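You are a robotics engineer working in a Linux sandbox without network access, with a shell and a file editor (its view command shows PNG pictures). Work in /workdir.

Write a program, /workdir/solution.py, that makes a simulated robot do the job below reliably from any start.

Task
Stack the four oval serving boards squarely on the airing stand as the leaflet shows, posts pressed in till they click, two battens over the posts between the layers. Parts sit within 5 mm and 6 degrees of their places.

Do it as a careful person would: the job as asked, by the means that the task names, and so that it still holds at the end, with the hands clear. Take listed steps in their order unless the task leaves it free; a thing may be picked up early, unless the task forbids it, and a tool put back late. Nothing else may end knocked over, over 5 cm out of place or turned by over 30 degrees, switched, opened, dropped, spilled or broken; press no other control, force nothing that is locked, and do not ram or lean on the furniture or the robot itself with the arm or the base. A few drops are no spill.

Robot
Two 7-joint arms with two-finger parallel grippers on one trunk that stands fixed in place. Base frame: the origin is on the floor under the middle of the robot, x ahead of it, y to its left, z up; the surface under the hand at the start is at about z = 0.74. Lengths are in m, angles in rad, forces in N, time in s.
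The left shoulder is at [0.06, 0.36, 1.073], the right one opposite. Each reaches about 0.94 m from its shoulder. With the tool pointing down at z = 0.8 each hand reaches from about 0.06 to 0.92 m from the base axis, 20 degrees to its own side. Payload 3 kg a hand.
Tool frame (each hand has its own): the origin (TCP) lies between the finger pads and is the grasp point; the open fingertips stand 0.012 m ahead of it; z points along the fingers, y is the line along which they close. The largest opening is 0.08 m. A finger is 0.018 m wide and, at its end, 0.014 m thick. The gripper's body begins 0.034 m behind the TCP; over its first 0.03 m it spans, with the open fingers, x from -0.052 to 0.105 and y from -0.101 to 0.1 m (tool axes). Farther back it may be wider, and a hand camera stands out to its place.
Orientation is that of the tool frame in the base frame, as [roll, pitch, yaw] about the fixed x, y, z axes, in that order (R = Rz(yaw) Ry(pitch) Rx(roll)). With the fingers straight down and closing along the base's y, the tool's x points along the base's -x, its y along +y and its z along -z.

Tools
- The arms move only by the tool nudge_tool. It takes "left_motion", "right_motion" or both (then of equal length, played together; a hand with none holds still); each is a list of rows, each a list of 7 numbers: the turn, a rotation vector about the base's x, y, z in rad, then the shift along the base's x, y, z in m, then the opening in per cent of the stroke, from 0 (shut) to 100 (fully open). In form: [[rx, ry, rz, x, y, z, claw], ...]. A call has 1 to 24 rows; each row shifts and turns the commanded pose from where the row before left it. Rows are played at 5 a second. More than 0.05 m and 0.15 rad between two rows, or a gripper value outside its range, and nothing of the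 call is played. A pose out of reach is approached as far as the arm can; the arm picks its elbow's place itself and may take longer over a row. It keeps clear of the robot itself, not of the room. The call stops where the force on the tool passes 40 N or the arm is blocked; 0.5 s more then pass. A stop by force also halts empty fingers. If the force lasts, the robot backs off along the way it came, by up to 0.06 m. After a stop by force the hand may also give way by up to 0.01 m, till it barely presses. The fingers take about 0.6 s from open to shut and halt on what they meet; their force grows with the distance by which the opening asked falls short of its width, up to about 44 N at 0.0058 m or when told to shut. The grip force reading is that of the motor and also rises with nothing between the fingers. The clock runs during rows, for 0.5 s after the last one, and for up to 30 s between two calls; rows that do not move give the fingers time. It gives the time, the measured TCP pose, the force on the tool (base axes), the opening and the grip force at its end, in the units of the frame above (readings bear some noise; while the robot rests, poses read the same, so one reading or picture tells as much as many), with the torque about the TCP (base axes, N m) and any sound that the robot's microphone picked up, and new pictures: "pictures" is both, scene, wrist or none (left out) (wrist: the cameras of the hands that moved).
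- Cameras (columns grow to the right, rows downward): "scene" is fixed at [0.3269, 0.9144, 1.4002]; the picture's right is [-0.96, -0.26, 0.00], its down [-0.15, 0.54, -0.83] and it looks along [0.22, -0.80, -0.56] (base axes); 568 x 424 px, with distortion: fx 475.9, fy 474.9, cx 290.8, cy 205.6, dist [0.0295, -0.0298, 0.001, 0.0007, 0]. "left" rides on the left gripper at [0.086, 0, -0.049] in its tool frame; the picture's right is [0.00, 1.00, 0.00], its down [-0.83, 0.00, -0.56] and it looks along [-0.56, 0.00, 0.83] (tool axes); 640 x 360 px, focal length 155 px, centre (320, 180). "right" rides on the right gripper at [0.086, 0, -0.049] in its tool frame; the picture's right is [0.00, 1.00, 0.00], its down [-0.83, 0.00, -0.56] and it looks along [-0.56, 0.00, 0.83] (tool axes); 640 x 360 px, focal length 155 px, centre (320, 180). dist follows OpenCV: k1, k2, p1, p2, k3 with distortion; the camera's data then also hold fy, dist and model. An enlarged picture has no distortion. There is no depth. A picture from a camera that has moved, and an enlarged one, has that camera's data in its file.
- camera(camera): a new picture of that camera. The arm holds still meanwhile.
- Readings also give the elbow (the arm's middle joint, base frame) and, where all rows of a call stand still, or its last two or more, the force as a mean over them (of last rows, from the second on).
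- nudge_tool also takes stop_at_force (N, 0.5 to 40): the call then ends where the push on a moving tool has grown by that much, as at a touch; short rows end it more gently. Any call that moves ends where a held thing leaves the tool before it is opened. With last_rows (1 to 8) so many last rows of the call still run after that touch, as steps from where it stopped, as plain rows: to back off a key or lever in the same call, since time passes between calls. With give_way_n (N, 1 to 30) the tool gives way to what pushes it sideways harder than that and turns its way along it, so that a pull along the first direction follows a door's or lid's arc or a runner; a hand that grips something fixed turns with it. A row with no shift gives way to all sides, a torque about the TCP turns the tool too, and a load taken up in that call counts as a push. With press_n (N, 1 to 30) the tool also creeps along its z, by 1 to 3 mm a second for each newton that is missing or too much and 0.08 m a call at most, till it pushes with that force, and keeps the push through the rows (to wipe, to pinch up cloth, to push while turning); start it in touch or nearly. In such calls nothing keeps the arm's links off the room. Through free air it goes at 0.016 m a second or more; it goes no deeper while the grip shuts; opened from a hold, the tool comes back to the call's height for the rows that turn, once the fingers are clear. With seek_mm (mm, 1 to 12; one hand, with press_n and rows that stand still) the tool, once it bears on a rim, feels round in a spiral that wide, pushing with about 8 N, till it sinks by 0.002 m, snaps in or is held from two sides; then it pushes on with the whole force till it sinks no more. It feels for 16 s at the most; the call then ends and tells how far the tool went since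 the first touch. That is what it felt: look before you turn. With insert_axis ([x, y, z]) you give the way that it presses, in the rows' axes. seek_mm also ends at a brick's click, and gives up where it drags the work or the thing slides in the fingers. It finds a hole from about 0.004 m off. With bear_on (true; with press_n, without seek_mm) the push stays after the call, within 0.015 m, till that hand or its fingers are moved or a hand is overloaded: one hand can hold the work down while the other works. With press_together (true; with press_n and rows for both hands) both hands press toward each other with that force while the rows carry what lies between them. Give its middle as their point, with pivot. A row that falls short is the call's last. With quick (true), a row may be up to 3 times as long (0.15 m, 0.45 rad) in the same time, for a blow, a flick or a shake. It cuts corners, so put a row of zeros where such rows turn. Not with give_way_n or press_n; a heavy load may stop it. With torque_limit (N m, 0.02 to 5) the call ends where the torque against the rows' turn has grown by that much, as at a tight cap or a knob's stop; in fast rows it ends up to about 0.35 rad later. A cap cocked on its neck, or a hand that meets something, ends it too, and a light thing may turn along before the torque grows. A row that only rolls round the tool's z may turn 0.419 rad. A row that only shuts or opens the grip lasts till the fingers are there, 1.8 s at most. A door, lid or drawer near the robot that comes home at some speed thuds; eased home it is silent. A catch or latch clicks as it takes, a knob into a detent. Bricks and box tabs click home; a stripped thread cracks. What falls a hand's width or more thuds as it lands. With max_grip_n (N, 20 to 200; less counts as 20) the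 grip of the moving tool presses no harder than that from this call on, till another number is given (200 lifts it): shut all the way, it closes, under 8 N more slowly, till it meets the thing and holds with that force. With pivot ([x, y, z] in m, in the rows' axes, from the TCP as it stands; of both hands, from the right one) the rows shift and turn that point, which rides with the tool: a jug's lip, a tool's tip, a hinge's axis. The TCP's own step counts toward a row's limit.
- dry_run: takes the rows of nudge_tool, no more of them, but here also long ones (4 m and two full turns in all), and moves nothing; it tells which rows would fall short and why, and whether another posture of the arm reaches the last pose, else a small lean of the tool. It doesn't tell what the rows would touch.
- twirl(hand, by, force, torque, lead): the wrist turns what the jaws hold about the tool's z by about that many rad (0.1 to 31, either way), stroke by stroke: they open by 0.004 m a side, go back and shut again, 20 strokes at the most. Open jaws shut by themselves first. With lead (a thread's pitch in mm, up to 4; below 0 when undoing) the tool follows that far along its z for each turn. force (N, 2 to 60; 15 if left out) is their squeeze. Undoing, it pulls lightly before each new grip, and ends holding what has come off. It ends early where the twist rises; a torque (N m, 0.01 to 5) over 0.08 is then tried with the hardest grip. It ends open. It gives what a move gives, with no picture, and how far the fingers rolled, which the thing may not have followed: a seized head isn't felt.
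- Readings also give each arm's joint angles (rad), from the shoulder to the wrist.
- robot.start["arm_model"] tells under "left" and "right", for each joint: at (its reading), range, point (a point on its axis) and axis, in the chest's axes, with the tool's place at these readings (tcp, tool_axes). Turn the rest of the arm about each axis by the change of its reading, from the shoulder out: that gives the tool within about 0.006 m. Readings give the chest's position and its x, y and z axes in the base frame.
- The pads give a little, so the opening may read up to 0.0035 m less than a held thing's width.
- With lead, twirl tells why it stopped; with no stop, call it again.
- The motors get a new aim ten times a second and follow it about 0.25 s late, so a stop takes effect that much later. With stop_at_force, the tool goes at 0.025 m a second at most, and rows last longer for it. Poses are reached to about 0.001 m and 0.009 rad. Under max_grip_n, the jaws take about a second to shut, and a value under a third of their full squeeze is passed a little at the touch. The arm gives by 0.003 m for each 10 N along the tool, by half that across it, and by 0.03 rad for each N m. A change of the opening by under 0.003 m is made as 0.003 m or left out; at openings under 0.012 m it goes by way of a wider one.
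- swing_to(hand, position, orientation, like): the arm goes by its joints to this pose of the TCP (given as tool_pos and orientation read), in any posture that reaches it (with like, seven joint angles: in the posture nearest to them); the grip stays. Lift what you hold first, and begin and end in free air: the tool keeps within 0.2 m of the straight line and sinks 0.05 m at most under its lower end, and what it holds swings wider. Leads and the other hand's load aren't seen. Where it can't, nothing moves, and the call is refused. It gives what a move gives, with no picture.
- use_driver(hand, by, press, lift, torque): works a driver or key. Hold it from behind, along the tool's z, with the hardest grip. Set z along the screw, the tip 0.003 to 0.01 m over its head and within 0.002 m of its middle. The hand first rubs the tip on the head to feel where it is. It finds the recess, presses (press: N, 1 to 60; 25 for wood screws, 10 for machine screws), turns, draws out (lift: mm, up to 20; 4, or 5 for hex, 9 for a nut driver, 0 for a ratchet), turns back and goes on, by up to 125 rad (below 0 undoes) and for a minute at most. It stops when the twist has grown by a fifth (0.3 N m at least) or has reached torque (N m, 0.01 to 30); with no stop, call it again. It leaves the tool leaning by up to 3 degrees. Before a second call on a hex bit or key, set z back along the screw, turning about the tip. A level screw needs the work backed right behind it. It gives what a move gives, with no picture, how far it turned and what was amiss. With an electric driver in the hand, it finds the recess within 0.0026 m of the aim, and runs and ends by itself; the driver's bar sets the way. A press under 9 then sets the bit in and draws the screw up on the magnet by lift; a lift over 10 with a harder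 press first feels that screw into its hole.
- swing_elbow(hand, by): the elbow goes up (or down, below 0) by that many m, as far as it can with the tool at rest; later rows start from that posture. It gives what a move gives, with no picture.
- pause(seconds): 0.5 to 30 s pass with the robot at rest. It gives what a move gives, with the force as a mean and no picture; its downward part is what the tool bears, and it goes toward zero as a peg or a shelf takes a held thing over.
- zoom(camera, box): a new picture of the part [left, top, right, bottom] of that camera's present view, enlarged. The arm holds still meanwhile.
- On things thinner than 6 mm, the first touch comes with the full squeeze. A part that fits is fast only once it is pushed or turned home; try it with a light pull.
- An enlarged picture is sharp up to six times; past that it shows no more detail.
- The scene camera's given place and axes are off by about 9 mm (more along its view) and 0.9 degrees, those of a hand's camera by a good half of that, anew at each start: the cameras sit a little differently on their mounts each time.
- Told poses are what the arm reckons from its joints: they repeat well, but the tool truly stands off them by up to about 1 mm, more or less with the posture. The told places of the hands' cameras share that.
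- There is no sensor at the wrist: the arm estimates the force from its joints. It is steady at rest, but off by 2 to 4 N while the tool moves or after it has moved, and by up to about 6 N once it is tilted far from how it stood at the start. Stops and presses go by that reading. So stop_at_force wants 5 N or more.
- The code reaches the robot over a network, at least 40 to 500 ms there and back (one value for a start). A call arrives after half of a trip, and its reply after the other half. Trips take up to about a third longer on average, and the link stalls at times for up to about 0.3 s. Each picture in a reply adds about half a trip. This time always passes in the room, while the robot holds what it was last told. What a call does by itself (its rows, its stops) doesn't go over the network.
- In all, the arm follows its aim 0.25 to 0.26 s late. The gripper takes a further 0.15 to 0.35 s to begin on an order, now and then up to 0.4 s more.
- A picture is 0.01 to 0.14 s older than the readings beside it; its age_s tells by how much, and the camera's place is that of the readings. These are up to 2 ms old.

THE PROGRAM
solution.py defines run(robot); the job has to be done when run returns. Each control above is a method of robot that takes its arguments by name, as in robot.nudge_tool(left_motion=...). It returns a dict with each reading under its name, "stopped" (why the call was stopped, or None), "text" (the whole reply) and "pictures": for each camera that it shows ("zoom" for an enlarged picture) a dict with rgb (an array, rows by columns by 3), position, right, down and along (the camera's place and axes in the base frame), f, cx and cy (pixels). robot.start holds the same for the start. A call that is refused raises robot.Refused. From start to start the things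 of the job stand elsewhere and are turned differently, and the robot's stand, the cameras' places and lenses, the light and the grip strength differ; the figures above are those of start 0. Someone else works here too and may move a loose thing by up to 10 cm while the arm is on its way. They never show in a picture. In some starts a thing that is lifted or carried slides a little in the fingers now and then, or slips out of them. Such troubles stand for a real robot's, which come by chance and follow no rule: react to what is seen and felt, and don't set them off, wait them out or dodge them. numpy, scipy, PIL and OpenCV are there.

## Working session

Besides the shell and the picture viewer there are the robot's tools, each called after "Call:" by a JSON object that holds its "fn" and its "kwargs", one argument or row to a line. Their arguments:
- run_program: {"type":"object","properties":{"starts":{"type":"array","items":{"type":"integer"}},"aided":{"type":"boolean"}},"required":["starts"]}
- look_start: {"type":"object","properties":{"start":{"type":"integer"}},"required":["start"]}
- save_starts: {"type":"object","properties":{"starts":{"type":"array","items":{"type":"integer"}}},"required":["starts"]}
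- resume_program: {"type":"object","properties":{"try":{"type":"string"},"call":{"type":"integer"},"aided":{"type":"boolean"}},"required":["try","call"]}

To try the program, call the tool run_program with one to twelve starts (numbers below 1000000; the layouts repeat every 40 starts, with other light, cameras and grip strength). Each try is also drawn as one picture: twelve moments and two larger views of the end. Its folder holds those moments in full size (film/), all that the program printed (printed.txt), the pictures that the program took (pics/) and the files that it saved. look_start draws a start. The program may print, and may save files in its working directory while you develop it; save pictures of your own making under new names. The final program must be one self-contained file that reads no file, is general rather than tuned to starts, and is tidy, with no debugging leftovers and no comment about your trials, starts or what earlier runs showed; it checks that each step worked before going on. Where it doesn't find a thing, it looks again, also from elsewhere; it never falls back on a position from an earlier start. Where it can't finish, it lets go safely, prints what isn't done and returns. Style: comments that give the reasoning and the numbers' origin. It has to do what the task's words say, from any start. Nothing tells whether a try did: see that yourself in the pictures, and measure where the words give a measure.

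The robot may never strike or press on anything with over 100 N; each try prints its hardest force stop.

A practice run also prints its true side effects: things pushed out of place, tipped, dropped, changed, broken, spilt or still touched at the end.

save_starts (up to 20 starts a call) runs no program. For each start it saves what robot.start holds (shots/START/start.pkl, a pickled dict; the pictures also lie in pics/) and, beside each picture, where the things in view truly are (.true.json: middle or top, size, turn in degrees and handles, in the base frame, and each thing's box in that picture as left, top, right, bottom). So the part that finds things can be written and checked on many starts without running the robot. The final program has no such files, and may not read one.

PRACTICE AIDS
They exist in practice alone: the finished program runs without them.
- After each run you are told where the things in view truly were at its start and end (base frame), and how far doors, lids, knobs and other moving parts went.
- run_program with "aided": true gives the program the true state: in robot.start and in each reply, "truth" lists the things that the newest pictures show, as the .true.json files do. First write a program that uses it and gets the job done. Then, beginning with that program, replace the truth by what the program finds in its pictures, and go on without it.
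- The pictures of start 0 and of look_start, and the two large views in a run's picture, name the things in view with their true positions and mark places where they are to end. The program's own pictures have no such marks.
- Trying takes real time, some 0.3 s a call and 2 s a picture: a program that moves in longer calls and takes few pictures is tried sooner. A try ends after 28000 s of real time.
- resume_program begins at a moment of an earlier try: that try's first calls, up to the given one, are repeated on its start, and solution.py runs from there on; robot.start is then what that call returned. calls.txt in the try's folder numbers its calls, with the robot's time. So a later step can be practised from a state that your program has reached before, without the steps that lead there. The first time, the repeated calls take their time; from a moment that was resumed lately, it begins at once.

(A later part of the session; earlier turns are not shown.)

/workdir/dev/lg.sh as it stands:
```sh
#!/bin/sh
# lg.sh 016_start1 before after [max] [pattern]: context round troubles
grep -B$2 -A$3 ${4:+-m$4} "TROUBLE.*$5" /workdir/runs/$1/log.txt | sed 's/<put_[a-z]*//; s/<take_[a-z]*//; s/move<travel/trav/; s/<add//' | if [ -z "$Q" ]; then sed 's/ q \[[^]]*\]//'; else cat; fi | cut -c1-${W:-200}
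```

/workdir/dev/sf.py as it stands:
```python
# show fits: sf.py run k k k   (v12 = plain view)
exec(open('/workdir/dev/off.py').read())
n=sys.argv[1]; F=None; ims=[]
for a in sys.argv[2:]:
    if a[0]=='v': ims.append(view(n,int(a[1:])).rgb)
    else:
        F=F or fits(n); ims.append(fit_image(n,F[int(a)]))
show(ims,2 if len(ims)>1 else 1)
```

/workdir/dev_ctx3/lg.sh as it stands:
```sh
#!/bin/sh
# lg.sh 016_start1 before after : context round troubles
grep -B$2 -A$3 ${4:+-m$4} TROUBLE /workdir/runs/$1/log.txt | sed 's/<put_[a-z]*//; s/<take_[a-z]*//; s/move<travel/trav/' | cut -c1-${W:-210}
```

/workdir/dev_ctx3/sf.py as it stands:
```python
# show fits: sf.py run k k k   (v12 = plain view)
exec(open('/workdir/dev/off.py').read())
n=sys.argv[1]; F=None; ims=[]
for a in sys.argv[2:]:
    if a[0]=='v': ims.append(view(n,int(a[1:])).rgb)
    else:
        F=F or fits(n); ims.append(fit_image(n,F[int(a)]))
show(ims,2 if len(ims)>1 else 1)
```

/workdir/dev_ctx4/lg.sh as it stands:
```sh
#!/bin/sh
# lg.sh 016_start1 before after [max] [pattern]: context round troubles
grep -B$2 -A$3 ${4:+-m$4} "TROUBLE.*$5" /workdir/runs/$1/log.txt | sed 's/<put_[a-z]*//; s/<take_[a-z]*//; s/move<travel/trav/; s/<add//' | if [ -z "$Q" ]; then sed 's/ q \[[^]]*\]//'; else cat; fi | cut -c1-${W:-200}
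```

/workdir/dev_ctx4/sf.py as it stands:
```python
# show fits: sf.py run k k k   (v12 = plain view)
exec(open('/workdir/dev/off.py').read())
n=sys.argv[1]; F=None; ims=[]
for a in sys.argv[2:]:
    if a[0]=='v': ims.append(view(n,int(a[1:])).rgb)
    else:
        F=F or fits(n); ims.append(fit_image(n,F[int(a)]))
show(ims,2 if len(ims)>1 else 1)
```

Call:
{"fn": "run_program", "kwargs": {
  "starts": [5,14,16,17,18,19,20,21,22,23,24,25]
}}

```text
start 5: the program ran to its end; ended at 907 s after 424 calls; force stops 0; side effects: none; picture: runs/022_start5/film.png
truly, at the start (base frame, m): airing stand middle [0.582, 0.153, 0.761], turned -80.0 degrees; oval serving board middle [0.664, 0.46, 0.832], turned -93.0 degrees; spacer batten middle [0.429, -0.174, 0.75], turned -170.0 degrees; spacer batten middle [0.545, -0.214, 0.75], turned -179.0 degrees; oval serving board middle [0.722, 0.457, 0.832], turned -93.0 degrees; spacer batten middle [0.607, -0.152, 0.75], turned 175.0 degrees; spacer batten middle [0.681, -0.106, 0.75], turned 177.0 degrees; oval serving board middle [0.779, 0.455, 0.832], turned -93.0 degrees; spacer batten middle [0.751, -0.166, 0.75], turned -178.0 degrees; spacer batten middle [0.796, -0.17, 0.75], turned -180.0 degrees; oval serving board middle [0.837, 0.452, 0.832], turned -93.0 degrees; corner post middle [0.788, 0.173, 0.826], turned 87.0 degrees; corner post middle [0.785, 0.123, 0.826], turned 87.0 degrees; corner post middle [0.783, 0.073, 0.826], turned 87.0 degrees; corner post middle [0.781, 0.023, 0.826], turned 87.0 degrees; glass tube middle [0.595, -0.405, 0.818], turned 90.0 degrees
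truly, at the end (base frame, m): airing stand middle [0.582, 0.152, 0.761], turned -80.0 degrees; oval serving board middle [0.581, 0.153, 0.791], turned 98.0 degrees; spacer batten middle [0.569, 0.237, 0.81], turned -80.0 degrees; spacer batten middle [0.597, 0.07, 0.81], turned 100.0 degrees; oval serving board middle [0.581, 0.151, 0.829], turned 99.0 degrees; spacer batten middle [0.568, 0.236, 0.848], turned -80.0 degrees; spacer batten middle [0.597, 0.068, 0.848], turned -81.0 degrees; oval serving board middle [0.583, 0.151, 0.867], turned 97.0 degrees; spacer batten middle [0.568, 0.236, 0.886], turned 100.0 degrees; spacer batten middle [0.596, 0.068, 0.886], turned -80.0 degrees; oval serving board middle [0.584, 0.15, 0.905], turned 98.0 degrees; corner post middle [0.483, 0.221, 0.847], turned 87.0 degrees; corner post middle [0.512, 0.054, 0.847], turned 70.0 degrees; corner post middle [0.653, 0.251, 0.847], turned 95.0 degrees; corner post middle [0.682, 0.083, 0.847], turned 86.0 degrees; glass tube middle [0.595, -0.405, 0.818], turned 90.0 degrees
batten 5: the fingers met something on the way down

start 14: the program ran to its end; ended at 869 s after 444 calls; force stops 0; side effects: none; picture: runs/022_start14/film.png
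truly, at the start (base frame, m): airing stand middle [0.604, 0.2, 0.761], turned -89.0 degrees; oval serving board middle [0.486, 0.62, 0.832], turned -117.0 degrees; spacer batten middle [0.398, -0.023, 0.75], turned 175.0 degrees; spacer batten middle [0.56, -0.113, 0.75], turned -172.0 degrees; oval serving board middle [0.538, 0.594, 0.832], turned -117.0 degrees; spacer batten middle [0.621, -0.075, 0.75], turned 178.0 degrees; spacer batten middle [0.694, -0.083, 0.75], turned 179.0 degrees; oval serving board middle [0.59, 0.568, 0.832], turned -117.0 degrees; spacer batten middle [0.739, -0.07, 0.75], turned -180.0 degrees; spacer batten middle [0.796, -0.07, 0.75], turned -180.0 degrees; oval serving board middle [0.642, 0.543, 0.832], turned -117.0 degrees; corner post middle [0.786, 0.232, 0.826], turned 88.0 degrees; corner post middle [0.784, 0.182, 0.826], turned 88.0 degrees; corner post middle [0.782, 0.132, 0.826], turned 88.0 degrees; corner post middle [0.781, 0.082, 0.826], turned 88.0 degrees; glass tube middle [0.595, -0.305, 0.818], turned 90.0 degrees
truly, at the end (base frame, m): airing stand middle [0.604, 0.2, 0.761], turned -89.0 degrees; oval serving board middle [0.605, 0.2, 0.791], turned 90.0 degrees; spacer batten middle [0.606, 0.114, 0.886], turned -89.0 degrees; spacer batten middle [0.603, 0.284, 0.81], turned 91.0 degrees; oval serving board middle [0.605, 0.198, 0.829], turned 91.0 degrees; spacer batten middle [0.606, 0.115, 0.81], turned 91.0 degrees; spacer batten middle [0.604, 0.284, 0.848], turned -89.0 degrees; oval serving board middle [0.605, 0.198, 0.867], turned 90.0 degrees; spacer batten middle [0.606, 0.115, 0.848], turned 91.0 degrees; spacer batten middle [0.604, 0.284, 0.886], turned -89.0 degrees; oval serving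 board middle [0.605, 0.198, 0.905], turned 90.0 degrees; corner post middle [0.517, 0.284, 0.847], turned 91.0 degrees; corner post middle [0.519, 0.114, 0.847], turned 77.0 degrees; corner post middle [0.69, 0.286, 0.847], turned 98.0 degrees; corner post middle [0.692, 0.116, 0.847], turned 84.0 degrees; board holder middle [0.566, 0.58, 0.777], turned -117.0 degrees

start 16: the program ran to its end; ended at 845 s after 453 calls; force stops 0; side effects: none; picture: runs/022_start16/film.png
truly, at the start (base frame, m): airing stand middle [0.604, 0.107, 0.761], turned -85.0 degrees; oval serving board middle [0.651, 0.424, 0.832], turned -83.0 degrees; spacer batten middle [0.478, -0.141, 0.75], turned 165.0 degrees; spacer batten middle [0.557, -0.136, 0.75], turned -179.0 degrees; oval serving board middle [0.709, 0.43, 0.832], turned -83.0 degrees; spacer batten middle [0.618, -0.139, 0.75], turned 5.0 degrees; spacer batten middle [0.684, -0.155, 0.75], turned 178.0 degrees; oval serving board middle [0.766, 0.437, 0.832], turned -83.0 degrees; spacer batten middle [0.749, -0.163, 0.75], turned -180.0 degrees; spacer batten middle [0.796, -0.17, 0.75], turned -180.0 degrees; oval serving board middle [0.824, 0.444, 0.832], turned -83.0 degrees; corner post middle [0.78, 0.2, 0.826], turned 90.0 degrees; corner post middle [0.78, 0.15, 0.826], turned 90.0 degrees; corner post middle [0.78, 0.1, 0.826], turned 90.0 degrees; corner post middle [0.78, 0.05, 0.826], turned 90.0 degrees; glass tube middle [0.595, -0.405, 0.818], turned 90.0 degrees
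truly, at the end (base frame, m): airing stand middle [0.605, 0.106, 0.761], turned -84.0 degrees; oval serving board middle [0.605, 0.106, 0.791], turned 94.0 degrees; spacer batten middle [0.595, 0.189, 0.81], turned -84.0 degrees; spacer batten middle [0.613, 0.021, 0.81], turned -84.0 degrees; oval serving board middle [0.604, 0.104, 0.829], turned 96.0 degrees; spacer batten middle [0.614, 0.021, 0.886], turned -84.0 degrees; spacer batten middle [0.595, 0.189, 0.848], turned -84.0 degrees; oval serving board middle [0.605, 0.104, 0.867], turned 97.0 degrees; spacer batten middle [0.614, 0.021, 0.848], turned 96.0 degrees; spacer batten middle [0.595, 0.189, 0.886], turned -84.0 degrees; oval serving board middle [0.604, 0.103, 0.905], turned 96.0 degrees; corner post middle [0.51, 0.181, 0.847], turned 84.0 degrees; corner post middle [0.528, 0.012, 0.847], turned 68.0 degrees; corner post middle [0.682, 0.2, 0.847], turned 93.0 degrees; corner post middle [0.7, 0.03, 0.847], turned 84.0 degrees; glass tube middle [0.595, -0.405, 0.818], turned 90.0 degrees

start 17: the program ran to its end; ended at 297 s after 183 calls; force stops 0; side effects: none; picture: runs/022_start17/film.png
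truly, at the start (base frame, m): airing stand middle [0.571, 0.104, 0.761], turned -89.0 degrees; oval serving board middle [0.445, 0.55, 0.832], turned -117.0 degrees; spacer batten middle [0.43, -0.188, 0.75], turned -169.0 degrees; spacer batten middle [0.543, -0.143, 0.75], turned -166.0 degrees; oval serving board middle [0.497, 0.524, 0.832], turned -117.0 degrees; spacer batten middle [0.633, -0.213, 0.75], turned -179.0 degrees; spacer batten middle [0.69, -0.189, 0.75], turned -180.0 degrees; oval serving board middle [0.549, 0.499, 0.832], turned -117.0 degrees; spacer batten middle [0.739, -0.151, 0.75], turned -176.0 degrees; spacer batten middle [0.8, -0.168, 0.75], turned 178.0 degrees; oval serving board middle [0.601, 0.473, 0.832], turned -117.0 degrees; corner post middle [0.803, 0.322, 0.826], turned 69.0 degrees; corner post middle [0.785, 0.275, 0.826], turned 69.0 degrees; corner post middle [0.767, 0.228, 0.826], turned 69.0 degrees; corner post middle [0.749, 0.182, 0.826], turned 69.0 degrees; glass tube middle [0.595, -0.405, 0.818], turned 90.0 degrees
truly, at the end (base frame, m): airing stand middle [0.57, 0.104, 0.761], turned -89.0 degrees; oval serving board middle [0.445, 0.55, 0.832], turned -117.0 degrees; spacer batten middle [0.43, -0.188, 0.75], turned -169.0 degrees; spacer batten middle [0.543, -0.143, 0.75], turned -166.0 degrees; oval serving board middle [0.497, 0.524, 0.832], turned -117.0 degrees; spacer batten middle [0.633, -0.213, 0.75], turned -179.0 degrees; spacer batten middle [0.69, -0.189, 0.75], turned -180.0 degrees; oval serving board middle [0.549, 0.499, 0.832], turned -117.0 degrees; spacer batten middle [0.739, -0.151, 0.75], turned -176.0 degrees; spacer batten middle [0.8, -0.168, 0.75], turned 178.0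 degrees; oval serving board middle [0.601, 0.473, 0.832], turned -117.0 degrees; corner post middle [0.482, 0.188, 0.847], turned 64.0 degrees; corner post middle [0.484, 0.018, 0.847], turned 52.0 degrees; corner post middle [0.767, 0.228, 0.826], turned 69.0 degrees; corner post middle [0.749, 0.182, 0.826], turned 69.0 degrees; board holder middle [0.522, 0.512, 0.777], turned -117.0 degrees
post 1: a post is no longer where it was
post 1: a post is no longer where it was
post 1: a post is no longer where it was
post 1: a post is no longer where it was
post 1: a post is no longer where it was
post 2: a post is no longer where it was
post 2: a post is no longer where it was
post 3: a post is no longer where it was
post 3: a post is no longer where it was
post 3: a post is no longer where it was
post 3: a post is no longer where it was
post 3: a post is no longer where it was
post 3: a post is no longer where it was
Not done: post 3, post 4, finding the battens, board 1, squaring board 1, batten 1, seating batten 1, batten 2, seating batten 2, board 2, squaring board 2, batten 3, seating batten 3, batten 4, seating batten 4, board 3, squaring board 3, batten 5, seating batten 5, batten 6, seating batten 6, board 4, squaring board 4

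start 18: the program ran to its end; ended at 852 s after 431 calls; force stops 0; side effects: none; picture: runs/022_start18/film.png
truly, at the start (base frame, m): airing stand middle [0.64, 0.093, 0.761], turned -67.0 degrees; oval serving board middle [0.579, 0.46, 0.832], turned -95.0 degrees; spacer batten middle [0.454, -0.116, 0.75], turned 176.0 degrees; spacer batten middle [0.553, -0.205, 0.75], turned -153.0 degrees; oval serving board middle [0.637, 0.455, 0.832], turned -95.0 degrees; spacer batten middle [0.659, -0.18, 0.75], turned 1.0 degrees; spacer batten middle [0.711, -0.173, 0.75], turned 179.0 degrees; oval serving board middle [0.694, 0.449, 0.832], turned -95.0 degrees; spacer batten middle [0.792, -0.203, 0.75], turned -172.0 degrees; spacer batten middle [0.851, -0.244, 0.75], turned 179.0 degrees; oval serving board middle [0.752, 0.444, 0.832], turned -95.0 degrees; corner post middle [0.837, 0.2, 0.826], turned 91.0 degrees; corner post middle [0.838, 0.15, 0.826], turned 91.0 degrees; corner post middle [0.838, 0.1, 0.826], turned 91.0 degrees; corner post middle [0.839, 0.05, 0.826], turned 91.0 degrees; glass tube middle [0.645, -0.405, 0.818], turned 90.0 degrees
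truly, at the end (base frame, m): airing stand middle [0.639, 0.093, 0.761], turned -67.0 degrees; oval serving board middle [0.64, 0.093, 0.791], turned 114.0 degrees; spacer batten middle [0.606, 0.171, 0.81], turned -66.0 degrees; spacer batten middle [0.674, 0.015, 0.81], turned -67.0 degrees; oval serving board middle [0.64, 0.093, 0.829], turned 111.0 degrees; spacer batten middle [0.607, 0.171, 0.848], turned 113.0 degrees; spacer batten middle [0.674, 0.015, 0.848], turned 113.0 degrees; oval serving board middle [0.64, 0.093, 0.867], turned 114.0 degrees; spacer batten middle [0.605, 0.172, 0.886], turned 113.0 degrees; spacer batten middle [0.673, 0.016, 0.886], turned 113.0 degrees; oval serving board middle [0.639, 0.093, 0.905], turned 115.0 degrees; corner post middle [0.526, 0.137, 0.847], turned 80.0 degrees; corner post middle [0.593, -0.019, 0.847], turned 70.0 degrees; corner post middle [0.685, 0.205, 0.847], turned 92.0 degrees; corner post middle [0.752, 0.049, 0.847], turned 86.0 degrees; glass tube middle [0.645, -0.405, 0.818], turned 90.0 degrees
batten 5: the right arm was stopped on its way
batten 5: the right arm was stopped on its way

start 19: the program ran to its end; ended at 758 s after 413 calls; force stops 0; side effects: none; picture: runs/022_start19/film.png
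truly, at the start (base frame, m): airing stand middle [0.613, 0.131, 0.761], turned -96.0 degrees; oval serving board middle [0.698, 0.438, 0.832], turned -93.0 degrees; spacer batten middle [0.47, -0.124, 0.75], turned -12.0 degrees; spacer batten middle [0.555, -0.155, 0.75], turned -179.0 degrees; oval serving board middle [0.755, 0.435, 0.832], turned -93.0 degrees; spacer batten middle [0.621, -0.137, 0.75], turned 177.0 degrees; spacer batten middle [0.68, -0.114, 0.75], turned -173.0 degrees; oval serving board middle [0.813, 0.432, 0.832], turned -93.0 degrees; spacer batten middle [0.742, -0.185, 0.75], turned -177.0 degrees; spacer batten middle [0.796, -0.199, 0.75], turned -179.0 degrees; oval serving board middle [0.871, 0.429, 0.832], turned -93.0 degrees; corner post middle [0.777, 0.14, 0.826], turned 88.0 degrees; corner post middle [0.776, 0.09, 0.826], turned 88.0 degrees; corner post middle [0.774, 0.04, 0.826], turned 88.0 degrees; corner post middle [0.772, -0.01, 0.826], turned 88.0 degrees; glass tube middle [0.651, -0.405, 0.818], turned 90.0 degrees
truly, at the end (base frame, m): airing stand middle [0.612, 0.132, 0.761], turned -96.0 degrees; oval serving board middle [0.611, 0.131, 0.791], turned 83.0 degrees; spacer batten middle [0.62, 0.216, 0.81], turned 84.0 degrees; spacer batten middle [0.605, 0.047, 0.81], turned -95.0 degrees; oval serving board middle [0.611, 0.131, 0.829], turned 84.0 degrees; spacer batten middle [0.62, 0.215, 0.848], turned -96.0 degrees; spacer batten middle [0.604, 0.046, 0.848], turned 84.0 degrees; oval serving board middle [0.612, 0.13, 0.867], turned 84.0 degrees; spacer batten middle [0.62, 0.215, 0.886], turned -96.0 degrees; spacer batten middle [0.605, 0.046, 0.886], turned -95.0 degrees; oval serving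 board middle [0.611, 0.13, 0.905], turned 83.0 degrees; corner post middle [0.535, 0.225, 0.847], turned 89.0 degrees; corner post middle [0.518, 0.055, 0.847], turned 73.0 degrees; corner post middle [0.707, 0.208, 0.847], turned 97.0 degrees; corner post middle [0.69, 0.038, 0.847], turned 87.0 degrees; glass tube middle [0.595, -0.405, 0.818], turned 90.0 degrees

start 20: the program ran to its end; ended at 907 s after 484 calls; force stops 0; side effects: none; picture: runs/022_start20/film.png
truly, at the start (base frame, m): airing stand middle [0.591, 0.19, 0.761], turned -98.0 degrees; oval serving board middle [0.682, 0.509, 0.832], turned -87.0 degrees; spacer batten middle [0.421, -0.042, 0.75], turned -5.0 degrees; spacer batten middle [0.554, -0.129, 0.75], turned 179.0 degrees; oval serving board middle [0.74, 0.511, 0.832], turned -87.0 degrees; spacer batten middle [0.629, -0.081, 0.75], turned 178.0 degrees; spacer batten middle [0.679, -0.119, 0.75], turned 178.0 degrees; oval serving board middle [0.798, 0.514, 0.832], turned -87.0 degrees; spacer batten middle [0.731, -0.058, 0.75], turned -178.0 degrees; spacer batten middle [0.783, -0.109, 0.75], turned -177.0 degrees; oval serving board middle [0.855, 0.517, 0.832], turned -87.0 degrees; corner post middle [0.772, 0.239, 0.826], turned 87.0 degrees; corner post middle [0.769, 0.189, 0.826], turned 87.0 degrees; corner post middle [0.767, 0.139, 0.826], turned 87.0 degrees; corner post middle [0.764, 0.089, 0.826], turned 87.0 degrees; glass tube middle [0.651, -0.355, 0.818], turned 90.0 degrees
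truly, at the end (base frame, m): airing stand middle [0.592, 0.189, 0.761], turned -98.0 degrees; oval serving board middle [0.591, 0.188, 0.791], turned 80.0 degrees; spacer batten middle [0.602, 0.273, 0.81], turned -98.0 degrees; spacer batten middle [0.581, 0.104, 0.81], turned 82.0 degrees; oval serving board middle [0.592, 0.188, 0.829], turned 80.0 degrees; spacer batten middle [0.603, 0.273, 0.848], turned 83.0 degrees; spacer batten middle [0.58, 0.105, 0.848], turned 83.0 degrees; oval serving board middle [0.591, 0.187, 0.867], turned 81.0 degrees; spacer batten middle [0.602, 0.273, 0.886], turned 82.0 degrees; spacer batten middle [0.58, 0.104, 0.886], turned 82.0 degrees; oval serving board middle [0.59, 0.187, 0.905], turned 82.0 degrees; corner post middle [0.517, 0.285, 0.847], turned 89.0 degrees; corner post middle [0.494, 0.117, 0.847], turned 75.0 degrees; corner post middle [0.689, 0.262, 0.847], turned 96.0 degrees; corner post middle [0.666, 0.094, 0.847], turned 81.0 degrees; glass tube middle [0.595, -0.355, 0.818], turned 90.0 degrees
batten 4: a batten is no longer where it was
board 3: a board is no longer where it was

start 21: the program ran to its end; ended at 882 s after 433 calls; force stops 0; side effects: none; picture: runs/022_start21/film.png
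truly, at the start (base frame, m): airing stand middle [0.567, 0.11, 0.761], turned -87.0 degrees; oval serving board middle [0.49, 0.53, 0.832], turned -109.0 degrees; spacer batten middle [0.496, -0.184, 0.75], turned -179.0 degrees; spacer batten middle [0.565, -0.204, 0.75], turned -179.0 degrees; oval serving board middle [0.545, 0.512, 0.832], turned -109.0 degrees; spacer batten middle [0.609, -0.174, 0.75], turned 180.0 degrees; spacer batten middle [0.68, -0.214, 0.75], turned -175.0 degrees; oval serving board middle [0.6, 0.493, 0.832], turned -109.0 degrees; spacer batten middle [0.751, -0.144, 0.75], turned -178.0 degrees; spacer batten middle [0.796, -0.17, 0.75], turned -180.0 degrees; oval serving board middle [0.655, 0.475, 0.832], turned -109.0 degrees; corner post middle [0.773, 0.27, 0.826], turned 77.0 degrees; corner post middle [0.762, 0.221, 0.826], turned 77.0 degrees; corner post middle [0.751, 0.172, 0.826], turned 77.0 degrees; corner post middle [0.74, 0.123, 0.826], turned 77.0 degrees; glass tube middle [0.595, -0.405, 0.818], turned 90.0 degrees
truly, at the end (base frame, m): airing stand middle [0.566, 0.11, 0.761], turned -87.0 degrees; oval serving board middle [0.566, 0.108, 0.791], turned 91.0 degrees; spacer batten middle [0.562, 0.195, 0.81], turned -87.0 degrees; spacer batten middle [0.57, 0.026, 0.81], turned 93.0 degrees; oval serving board middle [0.566, 0.108, 0.829], turned 90.0 degrees; spacer batten middle [0.563, 0.195, 0.848], turned 93.0 degrees; spacer batten middle [0.572, 0.025, 0.848], turned 93.0 degrees; oval serving board middle [0.568, 0.109, 0.867], turned 92.0 degrees; spacer batten middle [0.563, 0.196, 0.886], turned -87.0 degrees; spacer batten middle [0.571, 0.026, 0.886], turned -87.0 degrees; oval serving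 board middle [0.566, 0.109, 0.905], turned 91.0 degrees; corner post middle [0.475, 0.19, 0.847], turned 61.0 degrees; corner post middle [0.484, 0.021, 0.847], turned 50.0 degrees; corner post middle [0.648, 0.199, 0.847], turned 78.0 degrees; corner post middle [0.657, 0.03, 0.847], turned 70.0 degrees; glass tube middle [0.595, -0.405, 0.818], turned 90.0 degrees
batten 5: the right arm was stopped on its way

start 22: the program ran to its end; ended at 800 s after 420 calls; force stops 0; side effects: none; picture: runs/022_start22/film.png
truly, at the start (base frame, m): airing stand middle [0.564, 0.123, 0.761], turned -88.0 degrees; oval serving board middle [0.502, 0.526, 0.832], turned -99.0 degrees; spacer batten middle [0.407, -0.143, 0.75], turned 153.0 degrees; spacer batten middle [0.524, -0.185, 0.75], turned 176.0 degrees; oval serving board middle [0.559, 0.517, 0.832], turned -99.0 degrees; spacer batten middle [0.583, -0.139, 0.75], turned 3.0 degrees; spacer batten middle [0.651, -0.2, 0.75], turned 177.0 degrees; oval serving board middle [0.616, 0.507, 0.832], turned -99.0 degrees; spacer batten middle [0.715, -0.179, 0.75], turned 176.0 degrees; spacer batten middle [0.798, -0.165, 0.75], turned 177.0 degrees; oval serving board middle [0.674, 0.498, 0.832], turned -99.0 degrees; corner post middle [0.78, 0.256, 0.826], turned 92.0 degrees; corner post middle [0.781, 0.206, 0.826], turned 92.0 degrees; corner post middle [0.782, 0.156, 0.826], turned 92.0 degrees; corner post middle [0.784, 0.106, 0.826], turned 92.0 degrees; post holder middle [0.782, 0.181, 0.751], turned -88.0 degrees
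truly, at the end (base frame, m): airing stand middle [0.565, 0.123, 0.761], turned -88.0 degrees; oval serving board middle [0.565, 0.122, 0.791], turned 92.0 degrees; spacer batten middle [0.563, 0.208, 0.81], turned 92.0 degrees; spacer batten middle [0.569, 0.038, 0.81], turned 92.0 degrees; oval serving board middle [0.564, 0.122, 0.829], turned 92.0 degrees; spacer batten middle [0.563, 0.207, 0.848], turned -88.0 degrees; spacer batten middle [0.569, 0.037, 0.848], turned 92.0 degrees; oval serving board middle [0.564, 0.122, 0.867], turned 92.0 degrees; spacer batten middle [0.563, 0.208, 0.886], turned 92.0 degrees; spacer batten middle [0.569, 0.038, 0.886], turned 92.0 degrees; oval serving board middle [0.565, 0.121, 0.905], turned 92.0 degrees; corner post middle [0.475, 0.205, 0.847], turned 82.0 degrees; corner post middle [0.481, 0.035, 0.847], turned 67.0 degrees; corner post middle [0.648, 0.211, 0.847], turned 91.0 degrees; corner post middle [0.654, 0.041, 0.847], turned 80.0 degrees; glass tube middle [0.595, -0.405, 0.818], turned 90.0 degrees

start 23: the program ran to its end; ended at 316 s after 202 calls; force stops 0; side effects: none; picture: runs/022_start23/film.png
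truly, at the start (base frame, m): airing stand middle [0.561, 0.126, 0.761], turned -90.0 degrees; oval serving board middle [0.468, 0.467, 0.832], turned -107.0 degrees; spacer batten middle [0.427, -0.119, 0.75], turned 162.0 degrees; spacer batten middle [0.535, -0.112, 0.75], turned 174.0 degrees; oval serving board middle [0.524, 0.451, 0.832], turned -107.0 degrees; spacer batten middle [0.624, -0.161, 0.75], turned -175.0 degrees; spacer batten middle [0.692, -0.154, 0.75], turned 177.0 degrees; oval serving board middle [0.579, 0.434, 0.832], turned -107.0 degrees; spacer batten middle [0.751, -0.169, 0.75], turned -179.0 degrees; spacer batten middle [0.795, -0.181, 0.75], turned -180.0 degrees; oval serving board middle [0.635, 0.417, 0.832], turned -107.0 degrees; corner post middle [0.743, 0.205, 0.826], turned 96.0 degrees; corner post middle [0.748, 0.155, 0.826], turned 96.0 degrees; corner post middle [0.753, 0.105, 0.826], turned 96.0 degrees; corner post middle [0.758, 0.055, 0.826], turned 96.0 degrees; glass tube middle [0.595, -0.405, 0.818], turned 90.0 degrees
truly, at the end (base frame, m): airing stand middle [0.562, 0.126, 0.761], turned -90.0 degrees; oval serving board middle [0.564, 0.129, 0.791], turned 90.0 degrees; spacer batten middle [0.427, -0.119, 0.75], turned 162.0 degrees; spacer batten middle [0.535, -0.112, 0.75], turned 174.0 degrees; oval serving board middle [0.524, 0.451, 0.832], turned -107.0 degrees; spacer batten middle [0.624, -0.161, 0.75], turned -175.0 degrees; spacer batten middle [0.692, -0.154, 0.75], turned 177.0 degrees; oval serving board middle [0.58, 0.434, 0.832], turned -107.0 degrees; spacer batten middle [0.751, -0.169, 0.75], turned -179.0 degrees; spacer batten middle [0.795, -0.181, 0.75], turned -180.0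 degrees; oval serving board middle [0.638, 0.436, 0.833], turned -107.0 degrees; corner post middle [0.475, 0.211, 0.847], turned 85.0 degrees; corner post middle [0.475, 0.041, 0.847], turned 73.0 degrees; corner post middle [0.648, 0.211, 0.847], turned 99.0 degrees; corner post middle [0.648, 0.041, 0.847], turned 90.0 degrees; glass tube middle [0.595, -0.405, 0.818], turned 90.0 degrees
squaring board 1: there is no room for the hand
squaring board 1: there is no room for the hand
squaring board 1: there is no room for the hand
squaring board 1: there is no room for the hand
squaring board 1: there is no room for the hand
squaring board 1: there is no room for the hand
Not done: squaring board 1, batten 1, seating batten 1, batten 2, seating batten 2, board 2, squaring board 2, batten 3, seating batten 3, batten 4, seating batten 4, board 3, squaring board 3, batten 5, seating batten 5, batten 6, seating batten 6, board 4, squaring board 4

start 24: the program ran to its end; ended at 817 s after 445 calls; force stops 0; side effects: none; picture: runs/022_start24/film.png
truly, at the start (base frame, m): airing stand middle [0.592, 0.147, 0.761], turned 72.0 degrees; oval serving board middle [0.439, 0.447, 0.832], turned -63.0 degrees; spacer batten middle [0.501, -0.184, 0.75], turned 175.0 degrees; spacer batten middle [0.563, -0.152, 0.75], turned -179.0 degrees; oval serving board middle [0.491, 0.473, 0.832], turned -63.0 degrees; spacer batten middle [0.622, -0.195, 0.75], turned 171.0 degrees; spacer batten middle [0.685, -0.154, 0.75], turned 179.0 degrees; oval serving board middle [0.542, 0.5, 0.832], turned -63.0 degrees; spacer batten middle [0.739, -0.221, 0.75], turned 176.0 degrees; spacer batten middle [0.796, -0.14, 0.75], turned -180.0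 degrees; oval serving board middle [0.594, 0.527, 0.832], turned -63.0 degrees; corner post middle [0.781, 0.208, 0.826], turned 87.0 degrees; corner post middle [0.778, 0.158, 0.826], turned 87.0 degrees; corner post middle [0.775, 0.108, 0.826], turned 87.0 degrees; corner post middle [0.772, 0.058, 0.826], turned 87.0 degrees; glass tube middle [0.595, -0.405, 0.818], turned 90.0 degrees
truly, at the end (base frame, m): airing stand middle [0.591, 0.147, 0.761], turned 72.0 degrees; oval serving board middle [0.592, 0.145, 0.791], turned 71.0 degrees; spacer batten middle [0.618, 0.228, 0.81], turned 72.0 degrees; spacer batten middle [0.567, 0.066, 0.81], turned 72.0 degrees; oval serving board middle [0.593, 0.146, 0.829], turned 70.0 degrees; spacer batten middle [0.617, 0.228, 0.848], turned 72.0 degrees; spacer batten middle [0.567, 0.066, 0.848], turned 72.0 degrees; oval serving board middle [0.591, 0.146, 0.867], turned 71.0 degrees; spacer batten middle [0.616, 0.227, 0.886], turned 72.0 degrees; spacer batten middle [0.566, 0.065, 0.886], turned 72.0 degrees; oval serving board middle [0.59, 0.144, 0.905], turned 71.0 degrees; corner post middle [0.535, 0.254, 0.847], turned 88.0 degrees; corner post middle [0.483, 0.092, 0.847], turned 72.0 degrees; corner post middle [0.7, 0.201, 0.847], turned 91.0 degrees; corner post middle [0.648, 0.039, 0.847], turned 78.0 degrees; board holder middle [0.521, 0.489, 0.777], turned -63.0 degrees

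start 25: the program ran to its end; ended at 678 s after 375 calls; force stops 0; side effects: none; picture: runs/022_start25/film.png
truly, at the start (base frame, m): airing stand middle [0.572, 0.124, 0.761], turned -107.0 degrees; oval serving board middle [0.513, 0.436, 0.832], turned -68.0 degrees; spacer batten middle [0.482, -0.155, 0.75], turned -163.0 degrees; spacer batten middle [0.556, -0.171, 0.75], turned 179.0 degrees; oval serving board middle [0.567, 0.457, 0.832], turned -68.0 degrees; spacer batten middle [0.605, -0.189, 0.75], turned 180.0 degrees; spacer batten middle [0.688, -0.189, 0.75], turned -178.0 degrees; oval serving board middle [0.62, 0.479, 0.832], turned -68.0 degrees; spacer batten middle [0.744, -0.148, 0.75], turned 176.0 degrees; spacer batten middle [0.808, -0.196, 0.75], turned -180.0 degrees; oval serving board middle [0.674, 0.501, 0.832], turned -68.0 degrees; corner post middle [0.768, 0.198, 0.826], turned 97.0 degrees; corner post middle [0.774, 0.148, 0.826], turned 97.0 degrees; corner post middle [0.78, 0.098, 0.826], turned 97.0 degrees; corner post middle [0.787, 0.049, 0.826], turned 97.0 degrees; glass tube middle [0.595, -0.405, 0.818], turned 90.0 degrees
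truly, at the end (base frame, m): airing stand middle [0.572, 0.123, 0.761], turned -106.0 degrees; oval serving board middle [0.571, 0.122, 0.791], turned 73.0 degrees; spacer batten middle [0.596, 0.204, 0.81], turned -106.0 degrees; spacer batten middle [0.547, 0.041, 0.81], turned -106.0 degrees; oval serving board middle [0.593, 0.404, 0.835], turned -67.0 degrees; spacer batten middle [0.605, -0.189, 0.75], turned 180.0 degrees; spacer batten middle [0.688, -0.189, 0.75], turned -178.0 degrees; oval serving board middle [0.624, 0.48, 0.832], turned -67.0 degrees; spacer batten middle [0.744, -0.148, 0.75], turned 176.0 degrees; spacer batten middle [0.808, -0.196, 0.75], turned -180.0 degrees; oval serving board middle [0.677, 0.503, 0.832], turned -67.0 degrees; corner post middle [0.514, 0.23, 0.847], turned 93.0 degrees; corner post middle [0.465, 0.066, 0.847], turned 77.0 degrees; corner post middle [0.68, 0.18, 0.847], turned 101.0 degrees; corner post middle [0.631, 0.017, 0.847], turned 90.0 degrees; glass tube middle [0.595, -0.405, 0.818], turned 90.0 degrees
post 4: a post is no longer where it was
batten 1: the left arm was stopped on its way
board 2: a board does not go down between the posts
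board 2: a board has slid in the fingers
board 2: a board has slid in the fingers
board 2: the fingers met something on the way down
board 2: a part is not to be seen in the fingers
board 2: a part is not to be seen in the fingers
Not done: board 2, squaring board 2, batten 3, seating batten 3, batten 4, seating batten 4, board 3, squaring board 3, batten 5, seating batten 5, batten 6, seating batten 6, board 4, squaring board 4
```

```bash
cd /workdir; grep -E "FIT.*fit_post|TROUBLE" runs/022_start17/log.txt | sed -n '1,14p' | cut -c1-150; python3 dev/sf.py 22.17 v9 v10 v11
```

```text
   FIT 8 [9, 10] fit_post<find_posts<look_for_posts share 0.80 d [0.5 0.7 0. ] [0. 0. 0.] at [0.7485 0.1827 0.747 ] 0.0
   FIT 9 [9, 10] fit_post<find_posts<look_for_posts share 0.64 d [-0.7 -0.2  0. ] [0. 0. 0.] at [0.7673 0.2298 0.747 ] 0.0
   FIT 10 [9, 10] fit_post<find_posts<look_for_posts share 0.59 d [3.2 0.2 0. ] [0. 0. 0.] at [0.8012 0.3222 0.747 ] 0.0
   FIT 11 [9, 10] fit_post<find_posts<look_for_posts share 0.69 d [2.  0.6 0. ] [0. 0. 0.] at [0.786  0.2766 0.747 ] 0.0
   FIT 12 [9, 10] fit_post<find_posts<look_for_posts share 0.50 d [-1.1 -1.   0. ] [0. 0. 0.] at [0.8229 0.287  0.747 ] 0.0
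   FIT 13 [9, 10] fit_post<find_posts<look_for_posts share 0.47 d [ 0.9 -0.4  0. ] [0. 0. 0.] at [0.8409 0.3396 0.747 ] 0.0
   FIT 14 [9, 10] fit_post<find_posts<look_for_posts share 0.46 d [-0.9  1.4  0. ] [0. 0. 0.] at [0.8051 0.2334 0.747 ] 0.0
   FIT 15 [11] fit_post<take_post<add share 0.00 d [0. 0. 0.] [0. 0. 0.] at [0.8409 0.3396 0.747 ] 0.0
TROUBLE a post is no longer where it was take_post<add
   FIT 16 [12, 13] fit_post<find_posts<look_for_posts share 0.82 d [0.3 0.7 0. ] [0. 0. 0.] at [0.7483 0.1827 0.747 ] 0.0
   FIT 17 [12, 13] fit_post<find_posts<look_for_posts share 0.67 d [-1.  -0.2  0. ] [0. 0. 0.] at [0.767  0.2298 0.747 ] 0.0
   FIT 18 [12, 13] fit_post<find_posts<look_for_posts share 0.56 d [3.8 0.3 0. ] [0. 0. 0.] at [0.8018 0.3223 0.747 ] 0.0
   FIT 19 [12, 13] fit_post<find_posts<look_for_posts share 0.62 d [1.8 0.5 0. ] [0. 0. 0.] at [0.7858 0.2765 0.747 ] 0.0
   FIT 20 [12, 13] fit_post<find_posts<look_for_posts share 0.29 d [ 0.8 -0.4  0. ] [0. 0. 0.] at [0.8248 0.2876 0.747 ] 0.0
```

View /tmp/a.png

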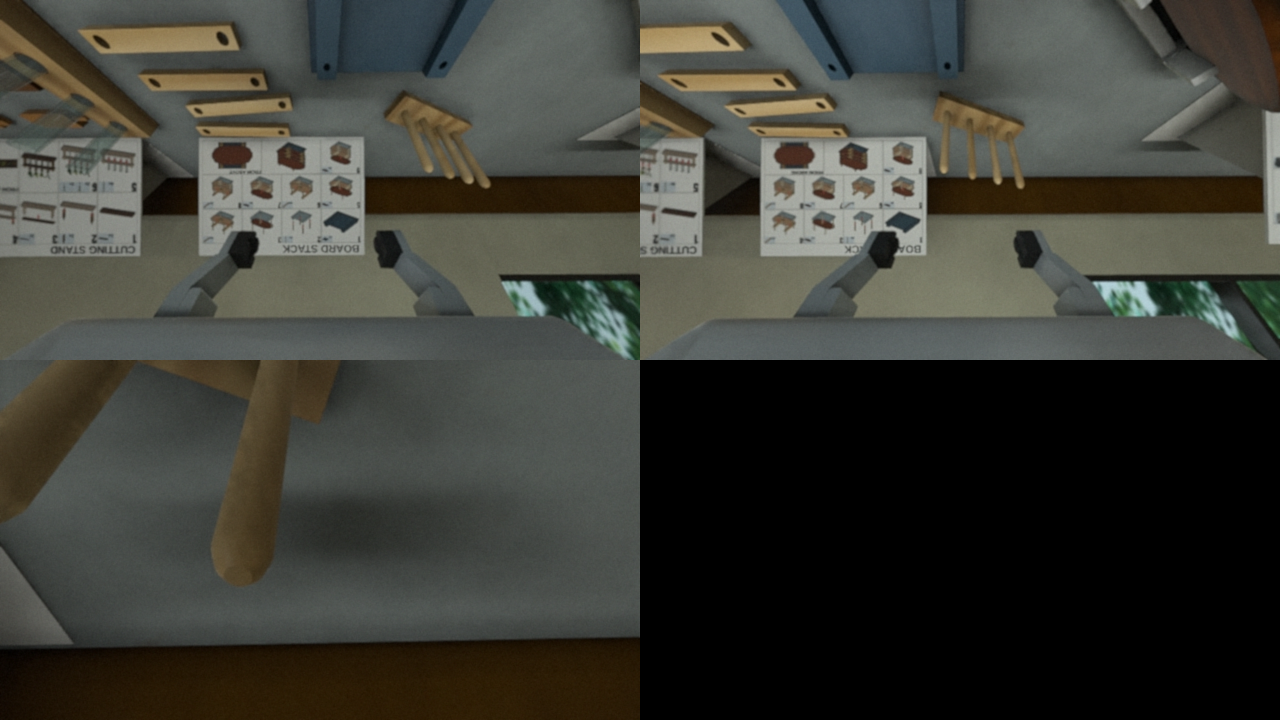

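```bash
cd /workdir; W=190 dev/lg.sh 022_start23 2 0 1; grep "on_edge\|see_board" runs/022_start23/log.txt | grep FIT | cut -c1-160; echo; awk '/STEP board 2/{f=1} f' runs/022_start25/log.txt | grep -E "FIT|TROUBLE|touch|let_go|left the tool|heard" | sed 's/ q \[[^]]*\]//; s/<put_board<add//; s/<take_board<add//' | cut -c1-165 | head -32; for s in 18 21 25; do grep -B1 "TROUBLE.*stopped" runs/022_start$s/log.txt | grep -v TROUBLE | sed 's/ q \[[^]]*\]//' | cut -c1-250; done
```

```text
   FIT 45 [45] fit<refit<see_top_board share 0.79 d [0. 0. 0.] [0. 0. 0.] at [0.5612 0.1258 0.74  ] -90.0
   FIT 46 [45] see_top_board<square_board share 0.97 d [-3.6  2.3 -0.1] [ 0.  -0.  -0.2] at [0.5635 0.1294 0.7909] -90.2
TROUBLE there is no room for the hand roomiest<push<square_board
   FIT 41 [42] fit_board_on_edge<take_board<add share 0.66 d [-2.7  0.   1.3] [-0.1  1.2  0. ] at [0.4686 0.468  0.832 ] -106.8
   FIT 42 [43] see_held<see_board<take_board share 0.91 d [-0.  -1.1  0. ] [-0.  -0.   0.3] at [0.4603 0.4412 0.9661] -106.9
   FIT 43 [44] see_held<see_board<put_board share 0.76 d [-0.6  0.7 -0.4] [-0.   0.   0.9] at [0.5112 0.1566 1.1698] 87.9

   FIT 77 [56] fit_board_on_edge share 0.57 d [-2.9  0.   0.8] [-0.1  1.7 -0. ] at [0.5782 0.4285 0.832 ] -68.3
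   FIT 78 [57] see_held<see_board<take_board share 0.67 d [-0.9 -4.8  0.3] [-0.   0.  -5.1] at [0.5884 0.4039 0.9619] -68.3
   FIT 79 [58] see_held<see_board<put_board share 0.52 d [-3.2  9.1 -0.1] [ 0.  -0.  -5.3] at [0.5224 0.166  1.1727] 65.9
465.4 l 24 feel 7 p [0.5395, 0.1677, 0.9451] F [0.3, -1.2, 0.0] op 0.0219 ['stopped in row 22 (left hand): touch']
466.8 l 20 feel 7 p [0.5398, 0.1682, 0.9388] F [0.1, 1.2, -2.1] op 0.0219 ['stopped in row 4 (left hand): touch']
468.5 l 19 feel 7 p [0.5407, 0.1688, 0.928] F [1.7, 2.1, 0.3] op 0.0225 ['stopped in row 5 (left hand): touch']
470.0 l 16 feel 7 p [0.5412, 0.1686, 0.9196] F [-0.9, 1.1, 0.4] op 0.023 ['stopped in row 5 (left hand): touch']
472.8 l 14 feel 7 p [0.5417, 0.1678, 0.889] F [0.2, 3.6, 0.9] op 0.0281 ['stopped in row 11 (left hand): touch']
474.6 l 10 feel 7 p [0.5419, 0.1678, 0.8827] F [-1.2, 2.9, 0.3] op 0.0292 ['stopped in row 6 (left hand): touch']
476.2 l 10 feel 7 p [0.5416, 0.1674, 0.8803] F [0.8, 1.3, 1.8] op 0.0292 ['stopped in row 5 (left hand): touch']
477.7 l 11 feel 7 p [0.5413, 0.1677, 0.8803] F [-0.4, 2.1, 0.3] op 0.0283 ['stopped in row 4 (left hand): touch']
TROUBLE a board does not go down between the posts put_board<add
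494.0 l 24 feel<put_down<recover 7 p [0.5906, 0.3987, 0.9417] F [0.0, -1.5, -0.4] op 0.0179 ['stopped in row 14 (left hand): touch']
495.3 l 24 feel<put_down<recover 7 p [0.5907, 0.3983, 0.9408] F [-1.9, -2.4, -2.8] op 0.0179 ['stopped in row 3 (left hand): touch']
496.7 l 2 grip<let_go<put_down p [0.5903, 0.3986, 0.9409] F [-2.7, -2.1, 1.4] op 0.0299 
   FIT 80 [61] fit_board_on_edge share 0.53 d [5.7 0.  0.8] [-0.  -0.2  0. ] at [0.5904 0.4024 0.832 ] -68.2
   FIT 81 [62] see_held<see_board<take_board share 0.46 d [-2.6 11.5  0.3] [-0.  -0.1 -3.8] at [0.6    0.3789 0.9786] -68.3
TROUBLE a board has slid in the fingers see_board
531.2 l 21 feel<put_down<recover 7 p [0.6013, 0.3727, 0.8952] F [-0.5, 1.4, -2.5] op 0.0179 ['stopped in row 15 (left hand): touch']
532.5 l 9 feel<put_down<recover 7 p [0.6012, 0.3726, 0.8953] F [-2.0, 0.5, -3.1] op 0.0179 ['stopped in row 3 (left hand): touch']
533.9 l 2 grip<let_go<put_down p [0.6012, 0.3726, 0.8953] F [-2.2, -0.1, -0.2] op 0.0299 
   FIT 82 [65] fit_board_on_edge share 0.47 d [11.   0.   1.4] [ 0.1  0.2 -0. ] at [0.5948 0.3913 0.832 ] -67.8
   FIT 83 [66] see_held<see_board<take_board share 0.30 d [-3.2 13.2  0.4] [-0.  -0.1 -4.3] at [0.6043 0.3681 0.9802] -67.8
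TROUBLE a board has slid in the fingers see_board
569.7 l 15 feel<put_down<recover 7 p [0.6081, 0.3615, 0.9004] F [-2.1, -0.4, -4.0] op 0.0179 ['stopped in row 6 (left hand): touch']
571.0 l 12 feel<put_down<recover 7 p [0.608, 0.3614, 0.9003] F [-1.6, -1.9, -4.5] op 0.0179 ['stopped in row 3 (left hand): touch']
572.4 l 2 grip<let_go<put_down p [0.608, 0.3615, 0.9004] F [-1.7, -0.9, -0.3] op 0.0299 
   FIT 84 [69] fit_board_on_edge share 0.52 d [20.6  0.   0.9] [ 0.2  1.1 -0. ] at [0.6018 0.3825 0.832 ] -66.9
593.1 l 12 feel<close_on<take_board 7 p [0.6135, 0.357, 0.896] F [-1.9, -1.0, 2.3] op 0.0361 ['stopped in row 12 (left hand): touch']
594.4 l 2 feel<close_on<take_board 7 p [0.6129, 0.357, 0.8957] F [-1.8, -0.9, 1.3] op 0.0361 ['stopped in row 2 (left hand): touch']
TROUBLE the fingers met something on the way down close_on
   FIT 85 [72] fit_board_on_edge share 0.49 d [12.7  0.   1.3] [ 0.1  0.9 -0. ] at [0.5986 0.3897 0.832 ] -67.1
683.4 r 24 move<travel<put_batten p [0.7404, -0.0924, 0.9939] F [0.7, -1.6, 1.1] op 0.0254 ['right hand out of reach, approached as far as the arm can: row 14 (row 14: the arm is stretched; short by 0.008 m and 0.122 rad)']
--
686.1 r 24 move<travel<put_batten p [0.7264, -0.0798, 0.9943] F [0.9, -0.9, -0.3] op 0.0254 ['right hand out of reach, approached as far as the arm can: row 4 (row 4: the arm is stretched; short by 0.009 m and 0.122 rad)']
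695.6 r 17 move<travel<put_batten p [0.7303, -0.1438, 0.9919] F [-1.4, 0.4, 3.1] op 0.0 ['heard: thud', 'stopped in row 6 (right hand): the held thing left the tool; the commanded pose is now the measured one']
314.8 l 8 move<lift_batten<take_batten p [0.4696, -0.112, 0.8256] F [-1.9, -0.9, -0.3] op 0.0 ['stopped in row 8 (left hand): the held thing left the tool; the commanded pose is now the measured one']
```

```bash
cd /workdir; python3 dev/sf.py 22.25 77 78 79 81; grep -B12 "FIT 77 " runs/022_start25/log.txt | tail -3 | cut -c1-150;  grep -A8 "FIT 77 " runs/022_start25/log.txt | sed 's/ q \[[^]]*\]//' | cut -c1-130; grep "on_edge" runs/022_start25/log.txt | head -1 | cut -c1-150
```

```text
441.2 l 7 move<travel<take_board p [0.5564, 0.4867, 1.0181] F [0.2, 0.1, 2.1] op 0.0363 q [-0.3, -0.0, -0.0, 2.3, 0.4, 0.9, 1.3] 
   LOOK 56 left take_board<add zoom 1.0
   FIT 77 [56] fit_board_on_edge<take_board<add share 0.57 d [-2.9  0.   0.8] [-0.1  1.7 -0. ] at [0.5782 0.4285 0.832 ] -68.3
   FIT 77 [56] fit_board_on_edge<take_board<add share 0.57 d [-2.9  0.   0.8] [-0.1  1.7 -0. ] at [0.5782 0.4285 0.832 ] -68.3
442.7 l 3 move<take_board<add p [0.5883, 0.4024, 0.967] F [-1.6, 1.0, 2.1] op 0.0363 
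443.5 l 1 move<close_on<take_board p [0.5883, 0.4026, 0.9278] F [-0.6, -2.0, 1.5] op 0.0363 
446.5 l 12 feel<close_on<take_board 7 p [0.5886, 0.4029, 0.8915] F [-2.3, -0.5, 2.0] op 0.0363 
447.9 l 2 grip<close_on<take_board p [0.5885, 0.4029, 0.8917] F [-3.1, 0.0, 2.2] op 0.0179 
449.5 l 5 move<take_board<add p [0.589, 0.4032, 0.9667] F [-1.6, -1.1, -4.0] op 0.0179 
   LOOK 57 left see_board<take_board<add zoom 1.0
   FIT 78 [57] see_held<see_board<take_board share 0.67 d [-0.9 -4.8  0.3] [-0.   0.  -5.1] at [0.5884 0.4039 0.9619] -68.3
451.2 l 4 move<rise<put_board p [0.5887, 0.4029, 1.0899] F [-3.3, -0.3, -5.1] op 0.0179 
   FIT 40 [39] fit_board_on_edge<take_board<add share 0.71 d [ 4.5  0.  -1. ] [-0.1 -0.2  0. ] at [0.5136 0.4342 0.832 ] -68.2
```

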